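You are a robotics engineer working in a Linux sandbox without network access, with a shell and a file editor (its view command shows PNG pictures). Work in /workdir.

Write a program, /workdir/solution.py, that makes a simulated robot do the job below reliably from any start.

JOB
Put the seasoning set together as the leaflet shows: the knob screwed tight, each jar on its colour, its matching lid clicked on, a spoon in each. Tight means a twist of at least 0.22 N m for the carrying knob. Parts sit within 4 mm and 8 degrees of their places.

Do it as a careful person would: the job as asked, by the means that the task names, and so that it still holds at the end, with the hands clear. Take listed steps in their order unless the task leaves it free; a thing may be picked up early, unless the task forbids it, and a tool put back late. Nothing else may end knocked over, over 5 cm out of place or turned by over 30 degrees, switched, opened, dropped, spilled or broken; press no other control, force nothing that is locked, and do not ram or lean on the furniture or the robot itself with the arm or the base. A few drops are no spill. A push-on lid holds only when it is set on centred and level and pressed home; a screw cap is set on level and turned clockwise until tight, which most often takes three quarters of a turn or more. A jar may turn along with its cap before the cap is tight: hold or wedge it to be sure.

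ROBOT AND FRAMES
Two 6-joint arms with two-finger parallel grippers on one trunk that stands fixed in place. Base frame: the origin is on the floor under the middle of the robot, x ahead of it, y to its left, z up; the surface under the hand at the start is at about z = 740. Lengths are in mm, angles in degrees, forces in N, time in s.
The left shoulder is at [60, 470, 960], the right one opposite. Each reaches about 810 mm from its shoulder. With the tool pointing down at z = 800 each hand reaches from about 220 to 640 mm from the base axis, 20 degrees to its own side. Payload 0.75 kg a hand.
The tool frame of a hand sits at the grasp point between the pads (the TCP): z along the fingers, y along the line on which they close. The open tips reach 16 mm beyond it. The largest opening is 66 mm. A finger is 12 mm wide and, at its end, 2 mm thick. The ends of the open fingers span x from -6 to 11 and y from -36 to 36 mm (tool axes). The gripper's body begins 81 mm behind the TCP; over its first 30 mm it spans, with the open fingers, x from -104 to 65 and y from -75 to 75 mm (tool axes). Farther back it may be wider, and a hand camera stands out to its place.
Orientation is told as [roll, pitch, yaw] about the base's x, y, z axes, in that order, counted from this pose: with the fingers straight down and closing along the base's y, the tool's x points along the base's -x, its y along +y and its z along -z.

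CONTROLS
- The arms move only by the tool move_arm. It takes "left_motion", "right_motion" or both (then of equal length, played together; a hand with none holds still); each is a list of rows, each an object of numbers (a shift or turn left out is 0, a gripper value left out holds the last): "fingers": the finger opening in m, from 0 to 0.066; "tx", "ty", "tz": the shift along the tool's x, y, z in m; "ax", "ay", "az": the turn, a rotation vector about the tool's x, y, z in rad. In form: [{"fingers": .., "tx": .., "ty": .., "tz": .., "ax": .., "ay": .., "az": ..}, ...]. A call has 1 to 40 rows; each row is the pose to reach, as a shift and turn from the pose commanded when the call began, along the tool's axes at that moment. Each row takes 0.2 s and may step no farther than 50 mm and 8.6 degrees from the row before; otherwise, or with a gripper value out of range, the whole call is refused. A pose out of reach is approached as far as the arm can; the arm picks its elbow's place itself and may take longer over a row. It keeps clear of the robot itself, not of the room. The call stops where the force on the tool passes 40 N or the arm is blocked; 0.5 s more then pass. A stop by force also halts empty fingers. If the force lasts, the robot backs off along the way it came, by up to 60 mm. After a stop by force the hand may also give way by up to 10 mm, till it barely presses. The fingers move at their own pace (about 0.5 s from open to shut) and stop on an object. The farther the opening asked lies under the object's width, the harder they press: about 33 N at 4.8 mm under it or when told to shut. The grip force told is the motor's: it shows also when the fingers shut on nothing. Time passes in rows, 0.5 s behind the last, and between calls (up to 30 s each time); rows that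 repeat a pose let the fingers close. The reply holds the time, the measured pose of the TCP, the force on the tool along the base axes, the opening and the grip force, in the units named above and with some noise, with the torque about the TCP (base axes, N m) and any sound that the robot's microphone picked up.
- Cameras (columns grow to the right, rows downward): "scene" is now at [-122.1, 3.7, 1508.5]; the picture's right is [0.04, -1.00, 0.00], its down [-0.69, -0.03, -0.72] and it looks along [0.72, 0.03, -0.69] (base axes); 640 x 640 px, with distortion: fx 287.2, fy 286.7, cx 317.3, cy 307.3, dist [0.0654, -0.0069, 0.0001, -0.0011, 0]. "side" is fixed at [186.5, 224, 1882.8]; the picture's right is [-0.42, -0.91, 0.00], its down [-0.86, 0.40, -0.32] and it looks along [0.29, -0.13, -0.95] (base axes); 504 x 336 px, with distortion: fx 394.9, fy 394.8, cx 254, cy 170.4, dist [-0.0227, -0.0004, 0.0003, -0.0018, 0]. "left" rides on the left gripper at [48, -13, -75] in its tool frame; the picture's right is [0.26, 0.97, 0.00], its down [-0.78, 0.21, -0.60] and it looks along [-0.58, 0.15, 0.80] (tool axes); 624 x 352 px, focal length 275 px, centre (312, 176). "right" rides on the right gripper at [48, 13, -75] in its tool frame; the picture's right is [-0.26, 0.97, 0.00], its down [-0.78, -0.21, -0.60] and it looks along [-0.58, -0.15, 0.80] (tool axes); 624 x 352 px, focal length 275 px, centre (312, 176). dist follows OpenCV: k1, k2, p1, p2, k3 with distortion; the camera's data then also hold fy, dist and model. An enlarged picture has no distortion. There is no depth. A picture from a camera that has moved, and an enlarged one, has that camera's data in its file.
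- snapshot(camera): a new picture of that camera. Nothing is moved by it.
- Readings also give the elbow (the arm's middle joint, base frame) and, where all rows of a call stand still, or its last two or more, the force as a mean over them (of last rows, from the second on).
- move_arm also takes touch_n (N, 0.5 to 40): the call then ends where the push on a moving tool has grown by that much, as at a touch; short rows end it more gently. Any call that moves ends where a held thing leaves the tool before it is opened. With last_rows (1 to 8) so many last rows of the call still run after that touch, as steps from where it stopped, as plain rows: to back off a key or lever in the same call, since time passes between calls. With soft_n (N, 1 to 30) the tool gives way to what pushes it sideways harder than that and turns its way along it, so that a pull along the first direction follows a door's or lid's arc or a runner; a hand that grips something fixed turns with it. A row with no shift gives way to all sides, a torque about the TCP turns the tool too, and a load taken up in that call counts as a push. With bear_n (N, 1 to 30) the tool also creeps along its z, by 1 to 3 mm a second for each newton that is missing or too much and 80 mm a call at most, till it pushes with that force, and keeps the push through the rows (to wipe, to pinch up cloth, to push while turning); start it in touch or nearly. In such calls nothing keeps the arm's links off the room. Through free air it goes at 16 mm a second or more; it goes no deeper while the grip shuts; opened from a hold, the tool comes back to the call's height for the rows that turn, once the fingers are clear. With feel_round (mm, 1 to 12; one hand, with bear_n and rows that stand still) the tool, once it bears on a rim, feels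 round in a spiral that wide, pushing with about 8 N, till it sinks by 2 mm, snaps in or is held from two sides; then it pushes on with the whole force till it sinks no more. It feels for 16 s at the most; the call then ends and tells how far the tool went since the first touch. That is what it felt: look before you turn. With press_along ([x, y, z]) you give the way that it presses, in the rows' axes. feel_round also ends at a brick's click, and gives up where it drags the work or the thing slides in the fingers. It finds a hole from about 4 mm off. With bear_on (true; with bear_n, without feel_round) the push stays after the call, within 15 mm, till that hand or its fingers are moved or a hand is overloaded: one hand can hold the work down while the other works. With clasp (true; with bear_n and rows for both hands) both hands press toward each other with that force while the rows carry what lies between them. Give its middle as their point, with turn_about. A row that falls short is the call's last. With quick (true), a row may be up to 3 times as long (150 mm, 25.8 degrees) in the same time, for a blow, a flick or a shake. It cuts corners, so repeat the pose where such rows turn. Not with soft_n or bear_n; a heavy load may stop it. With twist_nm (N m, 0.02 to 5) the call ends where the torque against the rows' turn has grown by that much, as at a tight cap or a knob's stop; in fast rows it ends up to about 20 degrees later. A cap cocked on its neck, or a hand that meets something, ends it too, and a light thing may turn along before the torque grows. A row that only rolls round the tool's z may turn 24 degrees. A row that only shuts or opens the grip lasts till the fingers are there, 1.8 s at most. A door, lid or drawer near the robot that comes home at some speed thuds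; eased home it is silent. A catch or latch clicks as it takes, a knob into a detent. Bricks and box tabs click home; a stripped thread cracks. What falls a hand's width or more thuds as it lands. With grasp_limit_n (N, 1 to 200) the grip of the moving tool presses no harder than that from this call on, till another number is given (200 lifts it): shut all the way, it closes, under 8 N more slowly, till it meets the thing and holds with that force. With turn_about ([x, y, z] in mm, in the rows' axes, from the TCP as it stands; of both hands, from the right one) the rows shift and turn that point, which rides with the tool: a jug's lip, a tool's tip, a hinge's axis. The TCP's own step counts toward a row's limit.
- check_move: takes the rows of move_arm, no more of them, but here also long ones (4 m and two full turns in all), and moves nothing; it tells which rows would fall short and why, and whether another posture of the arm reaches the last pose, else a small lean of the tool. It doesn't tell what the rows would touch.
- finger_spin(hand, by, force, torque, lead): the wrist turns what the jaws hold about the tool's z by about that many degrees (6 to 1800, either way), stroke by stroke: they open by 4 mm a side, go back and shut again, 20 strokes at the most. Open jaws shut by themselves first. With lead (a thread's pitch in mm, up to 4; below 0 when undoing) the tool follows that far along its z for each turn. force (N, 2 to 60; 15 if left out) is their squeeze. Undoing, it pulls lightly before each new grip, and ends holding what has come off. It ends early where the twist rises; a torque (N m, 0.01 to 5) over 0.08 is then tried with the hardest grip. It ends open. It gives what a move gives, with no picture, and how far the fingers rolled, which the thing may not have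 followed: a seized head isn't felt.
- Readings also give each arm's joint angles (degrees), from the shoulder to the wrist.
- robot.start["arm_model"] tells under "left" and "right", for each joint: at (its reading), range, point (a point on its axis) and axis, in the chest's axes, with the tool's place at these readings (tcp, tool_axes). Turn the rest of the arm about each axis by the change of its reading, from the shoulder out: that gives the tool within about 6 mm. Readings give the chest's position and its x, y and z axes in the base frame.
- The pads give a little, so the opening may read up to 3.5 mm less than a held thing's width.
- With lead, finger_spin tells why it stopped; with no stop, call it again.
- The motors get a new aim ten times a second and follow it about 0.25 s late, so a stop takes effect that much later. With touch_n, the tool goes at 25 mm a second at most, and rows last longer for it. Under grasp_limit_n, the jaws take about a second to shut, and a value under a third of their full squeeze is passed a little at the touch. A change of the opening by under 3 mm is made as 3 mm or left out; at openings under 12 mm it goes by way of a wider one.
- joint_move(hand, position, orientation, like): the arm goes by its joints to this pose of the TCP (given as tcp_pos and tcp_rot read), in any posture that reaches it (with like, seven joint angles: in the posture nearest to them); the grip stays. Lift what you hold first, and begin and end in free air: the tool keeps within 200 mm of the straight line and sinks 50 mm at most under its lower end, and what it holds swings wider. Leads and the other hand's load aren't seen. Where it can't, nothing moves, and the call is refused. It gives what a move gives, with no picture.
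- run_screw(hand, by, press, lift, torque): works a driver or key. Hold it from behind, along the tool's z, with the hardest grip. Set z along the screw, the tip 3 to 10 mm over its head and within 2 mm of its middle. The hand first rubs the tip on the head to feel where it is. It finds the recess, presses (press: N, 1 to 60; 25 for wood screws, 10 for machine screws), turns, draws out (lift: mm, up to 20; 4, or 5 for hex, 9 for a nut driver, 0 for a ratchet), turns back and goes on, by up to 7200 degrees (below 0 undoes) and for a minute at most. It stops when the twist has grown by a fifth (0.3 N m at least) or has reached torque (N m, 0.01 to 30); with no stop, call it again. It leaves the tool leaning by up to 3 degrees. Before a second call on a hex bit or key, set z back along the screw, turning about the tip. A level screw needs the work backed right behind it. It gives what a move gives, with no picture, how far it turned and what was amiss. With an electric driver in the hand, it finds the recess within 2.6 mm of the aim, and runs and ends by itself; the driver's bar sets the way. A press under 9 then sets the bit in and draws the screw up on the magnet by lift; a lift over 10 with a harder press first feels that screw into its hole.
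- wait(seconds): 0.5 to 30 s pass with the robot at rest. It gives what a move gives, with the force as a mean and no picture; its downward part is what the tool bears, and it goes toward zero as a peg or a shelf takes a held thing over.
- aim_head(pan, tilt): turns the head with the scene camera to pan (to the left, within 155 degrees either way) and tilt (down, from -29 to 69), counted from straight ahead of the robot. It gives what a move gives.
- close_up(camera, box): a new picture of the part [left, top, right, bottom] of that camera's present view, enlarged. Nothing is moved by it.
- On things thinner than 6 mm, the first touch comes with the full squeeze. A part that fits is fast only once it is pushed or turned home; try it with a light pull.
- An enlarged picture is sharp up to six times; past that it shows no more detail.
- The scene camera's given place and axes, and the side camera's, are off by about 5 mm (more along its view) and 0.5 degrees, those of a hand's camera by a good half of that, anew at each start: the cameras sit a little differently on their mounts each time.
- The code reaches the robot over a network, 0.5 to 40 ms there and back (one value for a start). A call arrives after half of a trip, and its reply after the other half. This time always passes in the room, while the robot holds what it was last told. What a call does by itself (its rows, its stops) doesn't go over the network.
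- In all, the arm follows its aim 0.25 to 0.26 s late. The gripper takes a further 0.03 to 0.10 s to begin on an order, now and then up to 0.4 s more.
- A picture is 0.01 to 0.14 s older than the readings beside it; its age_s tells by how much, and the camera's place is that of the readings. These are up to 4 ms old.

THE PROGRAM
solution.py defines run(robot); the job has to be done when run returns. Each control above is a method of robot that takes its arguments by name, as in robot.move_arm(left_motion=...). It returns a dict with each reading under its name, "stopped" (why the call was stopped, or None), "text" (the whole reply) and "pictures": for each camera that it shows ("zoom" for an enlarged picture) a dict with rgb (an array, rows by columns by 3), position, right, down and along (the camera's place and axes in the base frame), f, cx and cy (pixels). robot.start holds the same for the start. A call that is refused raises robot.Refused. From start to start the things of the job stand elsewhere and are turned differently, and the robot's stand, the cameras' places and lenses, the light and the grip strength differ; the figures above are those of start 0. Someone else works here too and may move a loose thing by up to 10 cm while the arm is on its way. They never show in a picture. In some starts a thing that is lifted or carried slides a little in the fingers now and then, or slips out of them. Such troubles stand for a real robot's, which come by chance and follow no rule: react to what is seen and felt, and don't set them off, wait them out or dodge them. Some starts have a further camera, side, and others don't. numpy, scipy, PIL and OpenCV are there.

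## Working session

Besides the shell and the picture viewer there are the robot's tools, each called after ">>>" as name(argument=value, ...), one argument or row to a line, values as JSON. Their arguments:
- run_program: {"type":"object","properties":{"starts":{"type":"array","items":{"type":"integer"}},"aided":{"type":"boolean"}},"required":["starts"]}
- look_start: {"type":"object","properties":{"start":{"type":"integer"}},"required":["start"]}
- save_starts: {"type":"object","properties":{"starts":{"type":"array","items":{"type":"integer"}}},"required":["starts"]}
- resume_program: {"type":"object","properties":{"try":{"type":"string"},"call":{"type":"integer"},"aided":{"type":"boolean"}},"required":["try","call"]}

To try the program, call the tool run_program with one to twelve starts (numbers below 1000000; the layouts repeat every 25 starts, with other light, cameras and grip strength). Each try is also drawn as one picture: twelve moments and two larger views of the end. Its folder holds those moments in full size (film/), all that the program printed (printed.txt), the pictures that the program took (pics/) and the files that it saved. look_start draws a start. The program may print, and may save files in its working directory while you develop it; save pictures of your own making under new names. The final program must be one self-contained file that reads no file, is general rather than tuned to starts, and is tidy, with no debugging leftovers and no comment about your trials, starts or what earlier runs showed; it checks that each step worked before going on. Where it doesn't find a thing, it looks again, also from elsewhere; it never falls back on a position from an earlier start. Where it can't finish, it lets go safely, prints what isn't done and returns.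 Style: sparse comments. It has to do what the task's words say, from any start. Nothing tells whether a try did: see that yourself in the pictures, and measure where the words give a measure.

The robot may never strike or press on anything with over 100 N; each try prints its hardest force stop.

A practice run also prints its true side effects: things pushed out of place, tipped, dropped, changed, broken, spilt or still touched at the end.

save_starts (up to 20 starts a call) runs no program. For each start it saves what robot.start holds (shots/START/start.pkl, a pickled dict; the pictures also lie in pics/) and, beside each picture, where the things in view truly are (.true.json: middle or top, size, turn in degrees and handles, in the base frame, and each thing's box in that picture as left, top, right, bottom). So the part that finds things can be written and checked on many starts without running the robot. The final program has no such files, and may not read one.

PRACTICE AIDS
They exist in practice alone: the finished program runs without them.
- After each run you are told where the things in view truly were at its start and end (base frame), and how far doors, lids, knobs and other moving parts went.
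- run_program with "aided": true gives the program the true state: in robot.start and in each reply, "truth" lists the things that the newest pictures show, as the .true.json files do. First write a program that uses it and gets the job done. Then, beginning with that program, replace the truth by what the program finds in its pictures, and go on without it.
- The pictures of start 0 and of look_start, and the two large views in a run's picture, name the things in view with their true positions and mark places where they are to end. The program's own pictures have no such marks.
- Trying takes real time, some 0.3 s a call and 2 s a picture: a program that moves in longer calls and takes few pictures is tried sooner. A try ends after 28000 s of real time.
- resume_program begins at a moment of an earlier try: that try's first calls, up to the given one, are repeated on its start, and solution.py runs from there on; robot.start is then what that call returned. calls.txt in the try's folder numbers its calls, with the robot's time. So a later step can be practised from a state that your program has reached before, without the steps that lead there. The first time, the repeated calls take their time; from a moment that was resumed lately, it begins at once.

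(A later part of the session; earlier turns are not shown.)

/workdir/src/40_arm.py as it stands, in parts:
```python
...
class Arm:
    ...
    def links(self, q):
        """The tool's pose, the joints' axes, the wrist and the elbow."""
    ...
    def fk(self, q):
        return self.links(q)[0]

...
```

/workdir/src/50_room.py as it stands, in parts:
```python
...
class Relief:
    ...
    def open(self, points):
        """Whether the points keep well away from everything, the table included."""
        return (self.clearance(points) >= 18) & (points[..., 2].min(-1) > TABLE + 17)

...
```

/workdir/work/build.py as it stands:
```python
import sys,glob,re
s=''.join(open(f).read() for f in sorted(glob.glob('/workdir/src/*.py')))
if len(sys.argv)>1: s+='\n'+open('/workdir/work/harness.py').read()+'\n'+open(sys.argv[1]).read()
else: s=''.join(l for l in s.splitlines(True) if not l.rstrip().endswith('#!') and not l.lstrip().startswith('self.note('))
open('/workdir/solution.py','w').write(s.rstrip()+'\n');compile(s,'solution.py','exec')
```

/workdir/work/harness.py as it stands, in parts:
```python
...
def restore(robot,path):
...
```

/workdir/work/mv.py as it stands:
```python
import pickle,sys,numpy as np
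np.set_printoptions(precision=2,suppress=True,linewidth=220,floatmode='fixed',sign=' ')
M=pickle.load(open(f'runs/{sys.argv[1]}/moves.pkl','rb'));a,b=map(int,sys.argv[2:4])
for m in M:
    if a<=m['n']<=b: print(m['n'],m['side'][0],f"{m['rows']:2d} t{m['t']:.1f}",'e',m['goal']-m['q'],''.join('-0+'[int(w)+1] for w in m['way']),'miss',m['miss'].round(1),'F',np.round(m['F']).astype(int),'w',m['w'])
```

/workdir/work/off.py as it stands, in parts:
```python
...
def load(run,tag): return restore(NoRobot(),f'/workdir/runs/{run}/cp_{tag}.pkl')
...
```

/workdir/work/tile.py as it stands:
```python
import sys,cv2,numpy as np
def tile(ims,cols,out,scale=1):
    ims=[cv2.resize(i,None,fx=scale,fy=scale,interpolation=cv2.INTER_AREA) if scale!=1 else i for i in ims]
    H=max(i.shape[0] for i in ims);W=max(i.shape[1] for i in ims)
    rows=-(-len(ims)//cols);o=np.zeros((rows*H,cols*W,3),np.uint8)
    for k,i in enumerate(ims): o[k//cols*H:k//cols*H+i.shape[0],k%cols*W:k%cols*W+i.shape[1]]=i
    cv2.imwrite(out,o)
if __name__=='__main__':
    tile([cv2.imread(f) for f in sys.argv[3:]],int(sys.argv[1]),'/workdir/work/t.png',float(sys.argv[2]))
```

```bash
cd /workdir; awk '/== moving_the/,/== short_sp/' runs/036_start31/log.txt | cut -c1-170 | head -90
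```

```text
== moving_the_stand call 131 t=244.3 real=310 incalls=181
   true stand [ 376.  -90. -107.] est [370.3 -90.5]
[131] fetch short spacer None
[131] relocate short spacer left short spacer 5.6
[133] sight short spacer 0.64 [ 0.6 -0.4 -0.3]
[135] sight short spacer 0.58 [-0.   0.4 -0.5]
[138] gripped short spacer 16.7 [ 0.5 -0.2 -1. ]
[140] hold short spacer 0.74 [ 0.9  0.6 -1.9 -0.8  1.6  0. ]
[142] hold short spacer 0.79 [ 0.5  0.3 -1.5 -0.5  1.2  0. ]
[146] fetch short spacer ('right', 4.7, array([-0.17,  0.3 , -0.94]))
[149] sight short spacer 0.56 [-0.5  1.3 -0. ]
[152] sight short spacer 0.59 [ 0.7  0.2 -0.3]
[154] gripped short spacer 0.0 [-0.2  1.2 17. ]
** FAILED Mishap('the fingers missed the short spacer')
** recover
== rec1 call 156 t=283.5 real=348 incalls=216
** FAILED Mishap('the right arm did not arrive')
** recover
== rec2 call 158 t=290.6 real=353 incalls=221
[172] examine short spacer 0.48 0.65 [266.  59. 751.] [0. 0. 1.]
[172] examine short spacer 0.68 0.65 [266.  59. 751.] [0. 0. 1.]
[172] fetch short spacer ('right', 2.6, array([ 0.,  0., -1.]))
[176] sight short spacer 0.46 [ 2.7  3.6 -0. ]
[178] sight short spacer 0.6 [-3.5 -1.9 -0.5]
[181] gripped short spacer 17.0 [0.4 0.3 0.7]
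[183] hold short spacer 0.78 [ 0.7  0.8  1.  -1.4  1.1  0. ]
[185] hold short spacer 0.76 [ 0.   0.  -0.5 -1.5  1.2  0. ]
[188] measure short spacer 0.86 0.78 [-1.2 -0.6 -1.8 -0.5  0.3  0.1]
[188] measure short spacer 0.92 0.38 [-1.2 -0.6 -1.8 -0.5  0.3  0.1]
[189] stage 16 [ 1.1 -0.7 -1.2]
[190] stage 10 [-1.   0.3 -0.5]
[192] measure short spacer 0.88 0.68 [-0.4 -1.2  1.9  0.3 -0.3 -0.2]
[192] measure short spacer 0.92 0.85 [-0.4 -1.2  1.9  0.3 -0.3 -0.2]
[193] stage 5 [0.9 0.3 2.9]
[194] in [-0.4  0.7  1. ]
[195] STOP stopped in row 7 (right hand): the force on the tool passed its limit at 40 N (the readings are from after the stop); the commanded pose is now the measured on
** FAILED Mishap('the right arm did not get through: stopped in row 7 (right hand): the force on the tool passed its limit at 40 N (the readings are from after the stop);
** recover
== rec3 call 196 t=339.7 real=405 incalls=269
[199] hold short spacer 0.76 [ 0.3  0.3 -1.2 -0.4  0.3 -0. ]
[212] fetch short spacer ('right', 2.7, array([ 0.09,  0.15, -0.98]))
[214] sight short spacer 0.7 [ 0.7 -0.4 -0.1]
[216] sight short spacer 0.7 [ 0.3  0.  -0.3]
[219] gripped short spacer 16.7 [ 0.2 -1.   0.4]
[221] hold short spacer 0.9 [-0.  -0.2 -0.8 -1.6  0.9  0. ]
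[223] hold short spacer 0.86 [ 0.1  0.  -0.5 -0.8  0.5 -0. ]
[226] measure short spacer 0.83 0.78 [-0.2 -0.2  0.4  0.4 -0.2 -0. ]
[226] measure short spacer 0.92 0.86 [-0.2 -0.2  0.4  0.4 -0.2 -0. ]
[227] stage 16 [-0.2 -0.1  0.8]
[228] stage 10 [ 0.4  0.1 -0.7]
[230] measure short spacer 0.78 0.8 [-1.  -0.9  0.5  0.2  0.   0.1]
[230] measure short spacer 0.93 0.9 [-1.  -0.9  0.5  0.2  0.   0.1]
[231] stage 5 [0.1 0.9 0.8]
[232] in [ 0.6 -0.3  0.8]
[233] STOP stopped in row 7 (right hand): the force on the tool passed its limit at 52 N (the readings are from after the stop); the commanded pose is now the measured on
** FAILED Mishap('the right arm did not get through: stopped in row 7 (right hand): the force on the tool passed its limit at 52 N (the readings are from after the stop);
** recover
== rec4 call 234 t=384.9 real=458 incalls=318
[237] hold short spacer 0.87 [-1.2 -2.2 -0.4 -2.6  1.4 -0. ]
[250] fetch short spacer ('right', 1.5, array([ 0.09,  0.15, -0.98]))
[252] sight short spacer 0.61 [ 0.5 -0.7 -0.1]
[254] sight short spacer 0.66 [ 0.3  0.5 -0.4]
[257] gripped short spacer 16.0 [ 0.1 -0.5  0.1]
[259] hold short spacer 0.86 [ 0.2  0.2  0.1 -1.4  0.7 -0. ]
[261] hold short spacer 0.72 [ 0.  -0.  -0.3 -0.6  0.4 -0. ]
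[264] measure short spacer 0.84 0.84 [ 0.2  0.5 -0.4  0.4 -0.3  0. ]
[264] measure short spacer 0.91 0.85 [ 0.2  0.5 -0.4  0.4 -0.3  0. ]
[265] stage 16 [-0.3  0.7  1.2]
[266] stage 10 [ 0.9 -1.1  0.3]
[268] measure short spacer 0.81 0.74 [-1.3 -2.   0.2  0.1 -0.1 -0.1]
[268] measure short spacer 0.91 0.79 [-1.3 -2.   0.2  0.1 -0.1 -0.1]
[269] stage 5 [ 0.3 -0.4 -0. ]
[270] in [-0.4  0.1  0.2]
[272] down 36.0 [-0.1  0.4 -0.8]
[276] inspect short spacer 0.9 0.76 0.76 [ 0.2  0.3 -1.6 -1.8  1.5 -0. ]
== short_spacer call 276 t=433.1 real=508 incalls=366
```

```bash
cd /workdir; python3 work/mv.py 036_start31 149 158 | cut -c1-170;python3 work/mv.py 036_start31 193 197 | cut -c1-170; python3 work/mv.py 036_start31 232 235 | cut -c1-170; python3 work/tile.py 2 0.9 runs/036_start31/n0152_*.jpg runs/036_start31/n0192_*.jpg runs/036_start29/n0612_*.jpg runs/036_start29/n0629_*.jpg runs/036_start29/n0632_*.jpg
```

```text
150 r  2 t275.8 e [-0.10 -0.24 -0.00 -0.13  0.05 -0.14] +--+++ miss [-1.40  0.40 -2.30] F [ 1  3 -6] w 66.0
151 r 14 t279.1 e [-0.17  0.67 -0.48  0.23  0.20 -0.40] +++--+ miss [-1.10  0.40  4.30] F [ 0  1  2] w 42.2
153 r  4 t280.3 e [-0.58  2.35 -1.28 -0.03 -1.41 -0.27] -+---- miss [-5.50 -2.70 15.90] F [ -4 -10   4] w 42.2
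154 r  1 t281.2 e [-0.58  2.32 -1.17  0.01 -0.66 -0.07] -+---- miss [-5.20  0.40 16.40] F [-2  1  3] w 0.0
155 r  1 t282.2 e [-0.56  2.32 -1.23  0.15 -0.57 -0.16] -+---- miss [-4.70  0.30 16.30] F [-1 -1  2] w 41.8
156 r  4 t283.5 e [-0.73  1.48 -0.36  0.06 -1.67 -0.06] +-+++- miss [-6.10 -1.30 12.00] F [ 4 13 -6] w 41.8
157 r  5 t285.1 e [-0.72  1.07  0.70 -0.24 -2.00  0.11] +--++- miss [-6.90  0.10 13.20] F [ 0  0 -6] w 41.8
158 r 25 t290.6 e [ 0.70  1.57  1.96  0.07 -3.14  0.94] --+++- miss [-6.90 -1.00 17.20] F [ 6 -2  2] w 65.6
193 r  4 t333.9 e [ 0.03  0.14  0.34  0.08 -0.29  0.20] -++--- miss [ 0.80  0.20  2.90] F [ 0  2  3] w 17.0
194 r 13 t337.0 e [-0.17  0.06  0.10  0.20 -0.08 -0.04] +++--- miss [-0.40  0.70  1.00] F [ 2  1  3] w 17.0
195 r  7 t339.0 e [ 0.00  0.00  0.00  0.00  0.00  0.00] +++--- miss [ 0.00  0.00  0.00] F [-1  0  3] w 17.0
197 l 20 t344.3 e [ 0.14 -0.21  0.40 -0.10 -0.20  0.04] +-+-++ miss [ 1.20  0.10  1.10] F [ 7  1  2] w 66.0
232 r 13 t382.0 e [-0.03 -0.07  0.28  0.29 -0.36 -0.47] -++--+ miss [ 0.60 -0.20  0.80] F [-1  1  4] w 16.7
233 r  7 t384.2 e [ 0.00  0.00  0.00  0.00  0.00  0.00] -++--+ miss [ 0.00  0.00  0.00] F [ 0  0  1] w 15.6
235 l 20 t389.5 e [ 0.03 -0.00 -0.02  0.03  0.38 -0.07] +-+-++ miss [ 1.30  0.20 -0.10] F [ 7  2  1] w 66.0
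```

View /workdir/work/t.png

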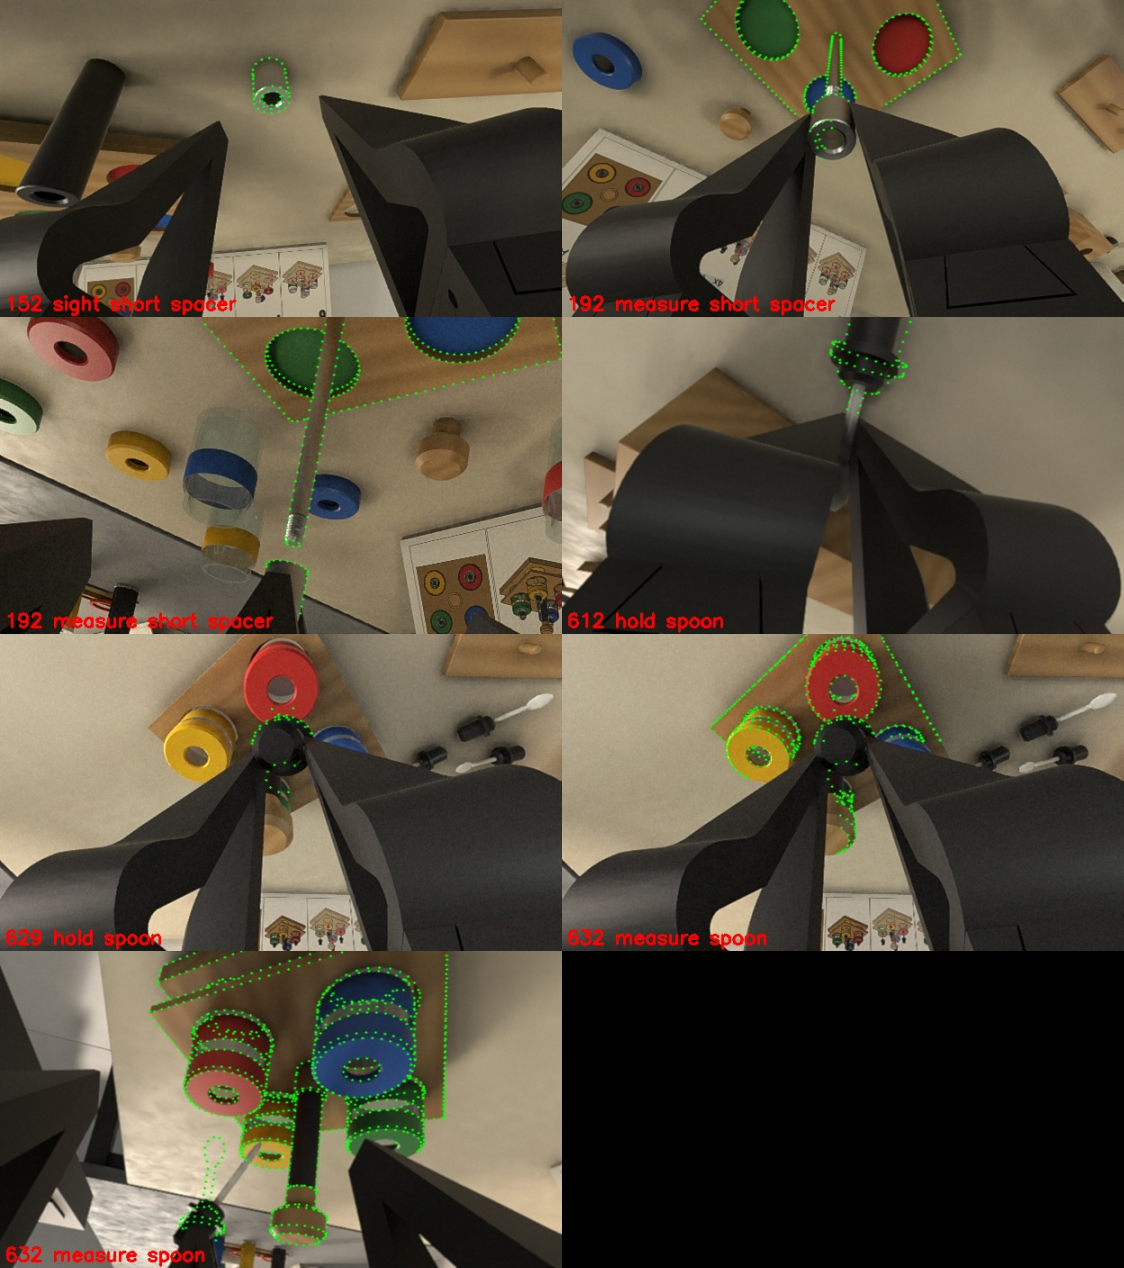

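```bash
cd /workdir; cat > work/e16.py <<'E'
def experiment(robot):
    job=restore(robot,'/workdir/runs/036_start31/cp_rec1.pkl');arm=job.right
    M=[m for m in pickle.load(open('/workdir/runs/036_start31/moves.pkl','rb')) if m['n'] in (151,153)]
    print([m['goal'].round(1) for m in M],[arm.fk(m['goal'])[:3,3].round() for m in M],[x.round() for x in arm.links(M[1]['goal'])[2:]])
    rows=[{'tz':0.01*k} for k in range(1,5)]
    print(robot.check_move(right_motion=rows)['text'][:900])
    r=robot.move_arm(right_motion=rows[:3]);print({k:v for k,v in r.items() if k not in('pictures','truth','text') and 'left' not in k});print(r['text'][:500])
E
python3 work/build.py work/e16.py;  python3 work/tile.py 2 0.9 runs/036_start29/n0606_*.jpg runs/036_start29/n0614_*.jpg runs/036_start29/n0617_*.jpg runs/036_start29/n0619_*.jpg
```

```text
(no output)
```

>>> resume_program(
  try="036_start31",
  call=152,
  aided=true,
)

```text
start 31: the program ran to its end; ended at 280 s after 2 calls; force stops 0; side effects: none; picture: runs/037_start31/film.png
truly, at the start (base frame, mm): seasoning stand base middle [386.0, 18.0, 815.0], turned -99.0 degrees; short spacer middle [302.0, 465.0, 751.0], turned -164.0 degrees; jar guard middle [434.0, 224.0, 754.0], turned -92.0 degrees; long spacer middle [262.0, -26.0, 775.0], turned -119.0 degrees; red spoon jar middle [563.0, -55.0, 775.0], turned -53.0 degrees; stopper spoon middle [618.0, 374.0, 756.0], turned 32.0 degrees; yellow spoon jar middle [359.0, -125.0, 775.0], turned -168.0 degrees; stopper spoon middle [400.0, 481.0, 755.0], turned -115.0 degrees; green spoon jar middle [210.0, -210.0, 775.0], turned -173.0 degrees; stopper spoon middle [578.0, 267.0, 756.0], turned -161.0 degrees; blue spoon jar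 middle [422.0, -259.0, 775.0], turned -114.0 degrees; stopper spoon middle [489.0, 466.0, 756.0], turned 81.0 degrees; carrying knob middle [510.0, -130.0, 756.0], turned 150.0 degrees; red jar lid middle [307.0, -264.0, 747.0], turned -65.0 degrees; yellow jar lid middle [394.0, -354.0, 747.0], turned -2.0 degrees; green jar lid middle [295.0, -383.0, 747.0], turned -95.0 degrees
truly, at the end (base frame, mm): seasoning stand base middle [376.0, -90.0, 815.0], turned -107.0 degrees; short spacer middle [265.0, 59.0, 751.0], turned 91.0 degrees; jar guard middle [434.0, 224.0, 754.0], turned -92.0 degrees; long spacer middle [262.0, -26.0, 775.0], turned -119.0 degrees; red spoon jar middle [563.0, -55.0, 775.0], turned -53.0 degrees; stopper spoon middle [618.0, 374.0, 756.0], turned 32.0 degrees; yellow spoon jar middle [497.0, -356.0, 775.0], turned 163.0 degrees; stopper spoon middle [400.0, 481.0, 755.0], turned -115.0 degrees; green spoon jar middle [210.0, -210.0, 775.0], turned -173.0 degrees; stopper spoon middle [578.0, 267.0, 756.0], turned -161.0 degrees; blue spoon jar middle [422.0, -259.0, 775.0], turned -114.0 degrees; stopper spoon middle [489.0, 466.0, 756.0], turned 81.0 degrees; carrying knob middle [510.0, -130.0, 756.0], turned 150.0 degrees; red jar lid middle [307.0, -264.0, 747.0], turned -65.0 degrees; yellow jar lid middle [394.0, -354.0, 747.0], turned -2.0 degrees; green jar lid middle [295.0, -383.0, 747.0], turned -95.0 degrees
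[array([ 76.3,  46. ,  72. , -21.7,  54.1,  73. ]), array([ 75.1,  50.7,  69.9, -22.2,  51.3,  72.8])] [array([249.,  55., 796.]), array([261.,  58., 763.])] [array([196.,  41., 951.]), array([ 129., -209., 1104.])]
right hand would fall short: row 2, 3, 4 (row 2: the arm would meet the robot's body; short by 4.0 mm and 0.0 degrees; no clear posture reaches the last pose from here; it does with the tool turned by [-4.0, 14.0, 0.0] degrees about the base axes)
{'stopped': None, 't': 280.1, 'right_tcp_pos': [249.5, 59.2, 783.2], 'right_tcp_rot': [0.5, -20.3, 16.1], 'right_ft_force': [-2.8, -11.0, 3.5], 'right_ft_torque': [-0.21, -0.05, -0.03], 'right_gripper_width': 42.2, 'right_finger_force': 0.2, 'right_joint angles': [76.4, 47.7, 0.0, 71.8, -22.1, 51.9, 72.5], 'right_elbow': [122.1, -216.1, 1118.0], 'right hand out of reach, approached as far as the arm can': "row 2 (row 2: the arm would meet the robot's body; short by 5.0 mm and 0.0 degrees)", "right joints allow a turn about the tool's z of": [50.0, -50.0], 'chest position': [-0.0, -0.1, 959.8], 'chest axes': [[1.0, 0.0, 0.0], [0.0, 1.0, 0.0], [0.0, 0.0, 1.0]], 'head pan, tilt': [0.0, 45.0]}
t: 280.1
left_tcp_pos: [300.6, 562.6, 1042.0]
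left_tcp_rot: [1.1, -0.5, 1.4]
left_ft_force: [4.1, 0.8, 0.2]
left_ft_torque: [0.13, -0.15, -0.01]
left_gripper_width: 66.0
left_finger_force: 0.1
left_joint angles: [-20.4, -19.6, 0.0, 113.5, -0.8, 85.2, -19.0]
left_elbow: [18.0, 455.0, 1263.2]
right_tcp_pos: [249.5, 59.2, 783.2]
right_tcp_rot: [0.5, -20.3, 16.1]
right_ft_force: [-2.8, -11.0, 3.5]
right_ft_torque: [-0.21, -0.05, -0.03]
right_gripper_width: 42.2
right_finger_force: 0.2
right_joint an
```

View /workdir/work/t.png

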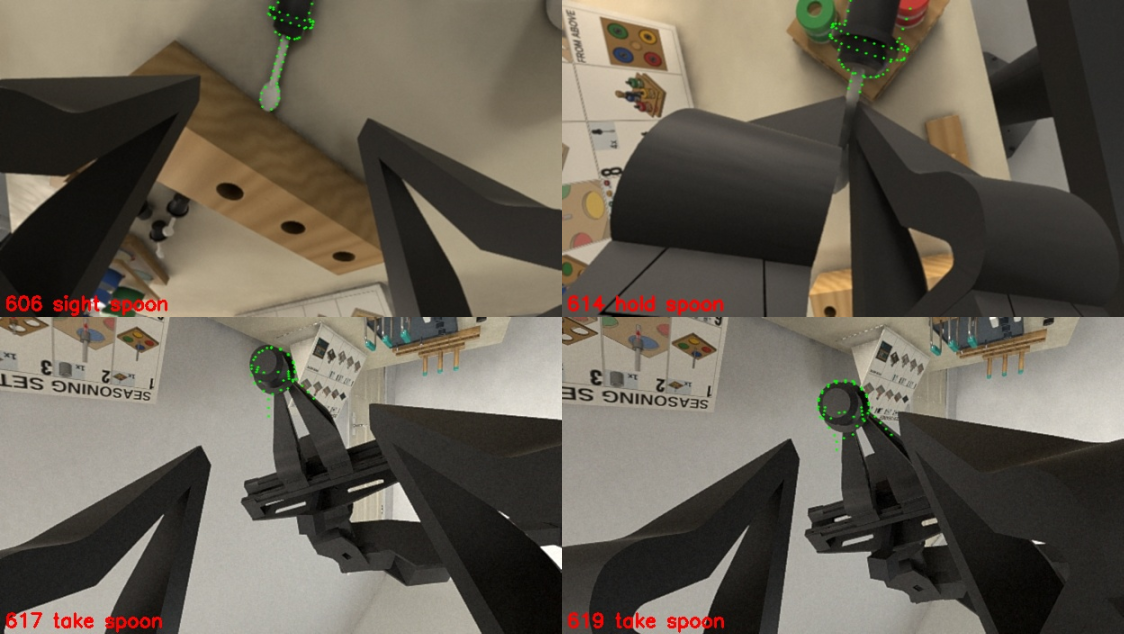

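```bash
cd /workdir && wc -l src/* && cat src/10_geom.py src/20_shapes.py
```

```text
   213 src/10_geom.py
   122 src/20_shapes.py
   279 src/30_vision.py
   122 src/35_search.py
   250 src/40_arm.py
    90 src/50_room.py
   300 src/60_eyes.py
   305 src/70_hands.py
   475 src/80_job.py
  2156 total
"""Assembles the seasoning set with two arms, guided by the head and hand cameras."""
import collections
import contextlib
import functools
import itertools

import cv2
import numpy as np
from scipy.optimize import least_squares
from scipy.spatial import ConvexHull, cKDTree
from scipy.spatial.transform import Rotation

TABLE = 740.0
UP = np.array([0.0, 0.0, 1.0])
DEG = np.pi / 180


# ---------------------------------------------------------------- geometry (mm, degrees)

def rot(axis, angle):
    i, j = (axis + 1) % 3, (axis + 2) % 3
    R = np.zeros(np.shape(angle) + (3, 3))
    R[..., axis, axis] = 1
    R[..., i, i] = R[..., j, j] = np.cos(angle * DEG)
    R[..., j, i] = np.sin(angle * DEG)
    R[..., i, j] = -R[..., j, i]
    return R


def pose(p=(0, 0, 0), R=np.eye(3)):
    T = np.zeros(np.broadcast_shapes(np.shape(p)[:-1], R.shape[:-2]) + (4, 4))
    T[..., :3, :3], T[..., :3, 3], T[..., 3, 3] = R, p, 1
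    return T


def flat(x, y, yaw=0.0, z=TABLE):
    return pose((x, y, z), rot(2, np.asarray(yaw)))


def inv(T):
    return pose(-T[:3, :3].T @ T[:3, 3], T[:3, :3].T)


def apply(T, points):
    points = np.asarray(points, float)
    return points @ T[..., :3, :3].swapaxes(-1, -2) + (T[..., None, :3, 3] if points.ndim > 1 else T[..., :3, 3])


def shifted(T, by):
    return pose(T[..., :3, 3] + by, T[..., :3, :3])


def backed(T, by):
    return T @ pose((0, 0, -by))


def from_twist(d):
    return pose(d[:3], Rotation.from_rotvec(d[3:]).as_matrix())


def to_twist(T):
    return np.r_[T[:3, 3], Rotation.from_matrix(T[:3, :3]).as_rotvec()]


def adjoint(T):
    """Carries twists from the frame T into the frame that T is given in."""
    R = T[:3, :3]
    return np.block([[R, np.cross(T[:3, 3], R, axisb=0).T], [0 * R, R]])


def norm(v):
    return np.linalg.norm(v, axis=-1)


def unit(v):
    v = np.asarray(v, float)
    return v / np.maximum(norm(v), 1e-9)[..., None]


def wrap(angle, period=360):
    return (angle + period / 2) % period - period / 2


def heading(v):
    return np.arctan2(v[..., 1], v[..., 0]) / DEG


def angle_between(a, b):
    return np.arccos(np.clip(unit(a) @ unit(b), -1, 1)) / DEG


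def align(a, b):
    """The smallest rotation that takes direction a to direction b."""
    return Rotation.from_rotvec(unit(np.cross(a, b)) * angle_between(a, b) * DEG).as_matrix()


class Frame:
    """A pose relative to a parent frame (or to the room), optionally with a shape."""

    def __init__(self, T, parent=None, shape=None):
        self.T, self.parent, self.shape = T, parent, shape

    @property
    def world(self):
        return self.T if self.parent is None else self.parent.world @ self.T

    @property
    def pos(self):
        return self.world[:3, 3]

    @property
    def axis(self):
        return self.world[:3, 2]

    def chain(self):
        return [self] + ([] if self.parent is None else self.parent.chain())

    def attach(self, parent):
        T = self.world
        self.T, self.parent = T if parent is None else inv(parent.world) @ T, parent


class Shape:
    """Turned solids, boxes and bores: edges to fit, and a distance for sight lines and clearance."""

    def __init__(self, opaque=None):
        self.rings, self.lines, self.cones, self.boxes, self.bores = [], [], [], [], []
        self.hulls, self.outlined, self.opaque = [], [], opaque or self
        self.lo, self.hi = np.full(3, np.inf), np.full(3, -np.inf)

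    def _grow(self, lo, hi):
        self.lo, self.hi = np.minimum(self.lo, lo), np.maximum(self.hi, hi)
        self.middle, self.radius = (self.lo + self.hi) / 2, norm(self.hi - self.lo) / 2
        return self

    def turned(self, profile, rings=None, outline=True):
        for (r0, z0), (r1, z1) in zip(profile, profile[1:]):
            if z1 > z0:
                self.cones.append((r0, z0, r1, z1))
                self.outlined += [(r0, z0, r1, z1)] * outline
                r = max(r0, r1)
                self._grow((-r, -r, z0), (r, r, z1))
        self.rings += [(0, 0, z, r) for r, z in (profile if rings is None else rings)]
        return self

    def box(self, lo, hi, edges=True):
        self.boxes.append((np.array(lo, float), np.array(hi, float)))
        corners = list(itertools.product(*zip(lo, hi)))
        self.lines += [(a, b) for a, b in itertools.combinations(corners, 2)
                       if edges and np.count_nonzero(np.subtract(a, b)) == 1]
        return self._grow(lo, hi)

    def hull(self, corners):
        self.hulls.append(np.unique(ConvexHull(corners).equations.round(6), axis=0))
        return self._grow(np.min(corners, 0), np.max(corners, 0))

    def bore(self, r, z0, z1, rings, at=(0, 0)):
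        self.bores.append((*at, r, z0, z1))
        self.rings += [(*at, z, r) for z in rings]
        return self

    def distance(self, P):
        r, z = np.hypot(P[..., 0], P[..., 1]), P[..., 2]
        d = np.full(r.shape, 1e3)
        for r0, z0, r1, z1 in self.cones:
            side, end = r - np.interp(z, (z0, z1), (r0, r1)), np.maximum(z0 - z, z - z1)
            d = np.minimum(d, np.where((side > 0) & (end > 0), np.hypot(side, end), np.maximum(side, end)))
        for lo, hi in self.boxes:
            out = np.maximum(lo - P, P - hi)
            d = np.minimum(d, norm(np.maximum(out, 0)) + np.minimum(out.max(-1), 0))
        for planes in self.hulls:
            d = np.minimum(d, (P @ planes[:, :3].T + planes[:, 3]).max(-1))
        for x, y, radius, z0, z1 in self.bores:
            d = np.maximum(d, np.minimum(radius - np.hypot(P[..., 0] - x, P[..., 1] - y), np.minimum(z - z0, z1 - z)))
        return d

    @functools.cache
    def cloud(self, step=2.0):
        """Points on the surface, about that far apart."""
        axes = [np.linspace(a, b, int((b - a) / 2) + 2) for a, b in zip(self.lo, self.hi)]
        grid = np.stack(np.meshgrid(*axes), -1).reshape(-1, 3)
        points = grid[np.abs(self.distance(grid) + 0.6) < 1.1]
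        points = points[np.argsort(-norm(points - self.middle))]
        return points[np.unique(((points - self.middle) // step), axis=0, return_index=True)[1]]

    @functools.cache
    def core_and_halo(self, count=60):
        """Scattered points inside the shape, and as many a little way outside it."""
        points = np.random.default_rng(0).uniform(self.lo - 10, self.hi + 10, (40000, 3))
        d = self.distance(points)
        beside = self.distance(points * (1, 1, 0) + self.middle * UP) > 4
        return points[d < 0][:count], points[(d > 4) & (d < 10) & beside][:count]

    def edges(self, eye, step):
        """Points and tangents on the creases, and on the outline as seen from the eye."""
        points, tangents = [], []
        for x, y, z, r in self.rings:
            a = np.linspace(0, 2 * np.pi, int(np.clip(2 * np.pi * r / step, 12, 90)), endpoint=False)
            points.append(np.c_[x + r * np.cos(a), y + r * np.sin(a), z + 0 * a])
            tangents.append(np.c_[-np.sin(a), np.cos(a), 0 * a])
        lines = list(self.lines)
        for r0, z0, r1, z1 in self.outlined:
            c = (r0 + (r1 - r0) * (eye[2] - z0) / (z1 - z0)) / max(np.hypot(eye[0], eye[1]), 1e-6)
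            for side in (-1, 1) if abs(c) < 1 else ():
                a = np.arctan2(eye[1], eye[0]) + side * np.arccos(c)
                lines.append([(r * np.cos(a), r * np.sin(a), z) for r, z in ((r0, z0), (r1, z1))])
        for a, b in np.array(lines, float).reshape(-1, 2, 3):
            n = int(np.clip(round(norm(b - a) / step), 0, 60))
            points.append(a + np.outer((np.arange(n) + 0.5) / max(n, 1), b - a))
            tangents.append(np.tile(unit(b - a), (n, 1)))
        return np.vstack(points), np.vstack(tangents)


# ---------------------------------------------------------------- the gripper and the parts

def finger_shape(side):
    sections = ((16, -2, 8, 1.5), (-46, -25, 27, 22), (-57, -30, 30, 26), (-81, -20, 20, 26))
    shape = Shape().hull([(x, side * y, z) for z, x0, x1, t in sections for x in (x0, x1) for y in (0, t)])
    a, b, c = (-1.87, 0, 16), (8.03, 0, 16), (8.03, side * 1.52, 16)
    shape.lines += [(a, b), (b, c), (a, (-14.03, side * 3.22, -20)), (c, (15.47, side * 16.7, -20))]
    return shape


def plate(bottom, top, hole_radius, hole_floor):
    shape = Shape().box((-83, -83, bottom), (83, 83, top))
    for seat in SEATS:
        shape.bore(hole_radius, hole_floor or -5, 40, (top, hole_floor), seat)
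    return shape


def spacer(length):
    shape = Shape().turned([(9, 0), (9, length)]).bore(4.6, -5, length + 5, (length - 1.3,))
    shape.rings += [(0, 0, length, 6.0)]
    return shape


def rack():
    shape = Shape().box((-110, -30, 0), (110, 30, 62))
    shape.rings += [(x, 0, 62, 9.1) for x in (-84, -28, 28, 84)]
    return shape


def pads(shape, places, half, bottom, top):
    for x, y in places:
        shape.box((x - half, y - half, bottom), (x + half, y + half, top), edges=False)
    return shape


FINGERS = {side: finger_shape(side) for side in (-1, 1)}
PALM = (Shape().box((-25, -75, -106), (22, 75, -81)).box((-30, -40, -200), (30, 40, -106))
        .box((-120, -24, -140), (-30, 24, -97)).box((20, -25, -104), (67, 25, -76)))
SEATS = [(43, 43), (-43, 43), (-43, -43), (43, -43)]
COLOURS = ('red', 'yellow', 'green', 'blue')
PLATE_TOP, SEAT_FLOOR, POST_TOP = 17.5, 12.7, 150.0
BAND = [(25.9, 33.7), (25.9, 52.7)]
SCOOP = [(1.5, 0), (4.5, 2.5), (6, 7), (5.8, 11), (4, 15.5), (2.1, 18), (2.1, 47.3)]
STOPPER = [(6.5, 47.3), (8.7, 49.3), (8.7, 55), (12.5, 55), (12.5, 58), (8.8, 58), (8.8, 75.7), (6, 78)]
SHAPES = {
    'stand': plate(3, PLATE_TOP, 26.85, SEAT_FLOOR)
    .turned([(4, PLATE_TOP), (4, POST_TOP - 1), (3, POST_TOP)], rings=[(4, PLATE_TOP), (3, POST_TOP)]),
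    'short spacer': spacer(22),
    'guard': plate(0, 6, 27.5, 0).turned([(11, 6), (11, 28)]).bore(4.65, -5, 40, (28,)),
    'long spacer': spacer(70),
    'knob': Shape().turned([(9.4, 0), (9.4, 12.4), (17, 16.85), (17, 27.85), (13.2, 32)]),
    'jar': Shape(Shape().turned(BAND).bore(25, 0, 70, ())).turned(BAND)
    .turned([(25.5, 0), (25.5, 58), (22.7, 62), (22.7, 70)], rings=[(25.5, 0), (22.7, 70)], outline=False),
    'lid': Shape().turned([(26, 0), (26, 12.25), (24.25, 14)]).bore(9.3, -5, 20, (13.4,)).bore(23.2, -5, 9.3, (0, 9.3)),
    'spoon': Shape().turned(SCOOP + STOPPER, rings=[(6.5, 47.3), (12.5, 55), (12.5, 58), (6, 78)]),
    'rack': rack(),
    'peg board': pads(Shape().box((-70, -25, 0), (70, 25, 8)), [(x, 0) for x in (-45, -10, 10, 45)], 3.5, 8, 24),
}
# The colours that each kind shows, and where. Jars and lids show their own.
LOOKS = {'stand': {'wood': plate(12, PLATE_TOP, 26.85, 0), 'painted': pads(Shape(), SEATS, 17, 11, 14)},
         'spoon': {'black': Shape().turned(STOPPER), 'white': Shape().turned(SCOOP)},
         'short spacer': {'white': Shape().turned([(8.5, 18), (8.5, 22)]).bore(4.6, 0, 30, ()),
                          'black': Shape().turned([(3.5, 20), (3.5, 22)])},
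         'long spacer': {'black': spacer(70)}}
FALLEN_LOOKS = {'short spacer': {'white': Shape().turned([(7, 0), (7, 22)])}}
# The ways in which a kind may rest other than upright: its tilt, the height of its middle, the step between turns.
FALLEN = {'short spacer': [(90, 9, 20)], 'long spacer': [(90, 9, 11)], 'spoon': [(101, 15.4, 10)],
          'jar': [(90, 25.8, 15), (180, 35, 360)], 'lid': [(180, 7, 360), (90, 26, 17)],
          'knob': [(90, 17, 24), (64, 15.1, 24), (180, 16, 360)]}
HANGING_SPOON = 46.5
PERIODS = {'stand': 90, 'guard': 90, 'rack': 180, 'peg board': 180}
# Where each part is gripped: height on its axis, how far the fingertips reach past that, its width, the opening to spare.
GRIPS = {'stand': (105, 14, 8, 24), 'short spacer': (15, 8, 18, 24), 'guard': (20, 9, 22, 24),
         'long spacer': (60, 10, 18, 24), 'knob': (22, 11, 34, 24), 'jar': (54, 8, 51.5, 24), 'lid': (8, 5, 52, 24),
         'spoon': (69, 8, 17.6, 24), 'stem': (31, 5, 4.2, 13), 'cornered stem': (31, 4, 4.2, 7),
         'short spacer foot': (4, 5, 18, 24), 'long spacer foot': (14, 5, 18, 24), 'knob foot': (4, 6, 18.8, 24),
         'jar foot': (16, 9, 51.5, 24), 'lid foot': (6, 5, 52, 24)}
WEIGHTS = {'stand': 0.45, 'guard': 0.07, 'jar': 0.06, 'jar foot': 0.06}


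class Thing(Frame):
    def __init__(self, kind, T=None, colour=None):
        super().__init__(pose() if T is None else T, None, SHAPES[kind])
        self.kind, self.colour, self.name = kind, colour, f'{colour} {kind}' if colour else kind
        self.doubtful, self.lost_at, self.not_at = False, None, []

    @property
    def looks(self):
        usual = LOOKS.get(self.kind, {self.colour or 'wood': self.shape.opaque})
        return usual if self.upright else FALLEN_LOOKS.get(self.kind, usual)

    @property
    def middle(self):
        return apply(self.world, self.shape.middle)

    @property
    def upright(self):
        return self.axis[2] > 0.95

    def odds(self):
        """How believable its place is, given where it was lost and where a close look did not bear it out."""
        far = 0 if self.lost_at is None else norm((self.middle - self.lost_at)[:2])
        return np.interp(far, (150, 400), (1, 0.8)) * np.prod([w for p, w in self.not_at if norm(self.middle - p) < 25])

    def stances(self):
        """For each way of resting, its poses with the middle over the origin of a level surface."""
        upright = HANGING_SPOON if self.kind == 'spoon' else self.shape.middle[2]
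        ways = [(0, upright, 5 if self.kind in PERIODS else 360)] + FALLEN.get(self.kind, [])
        return [pose(height * UP, rot(2, np.arange(0, PERIODS.get(self.kind, 360), step)) @ rot(1, tilt))
                @ pose(-self.shape.middle) for tilt, height, step in ways]

    def unturned(self, basis):
        """The same freedom, without the turn that cannot be seen on a round part."""
        return basis if self.kind in PERIODS else basis * np.array([1, 1, 1, 1, 1, 0])[:, None]

    def resting(self, shift=8.0):
        """How it may differ from where it is thought to rest."""
        loose = 4 if not self.upright else 10 if self.kind == 'spoon' else 1
        basis = freedom((shift, shift, 0.6 * loose), (0.3 * loose, 0.3 * loose, 0.8 * shift))
        return self.unturned(adjoint(inv(self.world) @ pose(self.middle)) @ basis)
```

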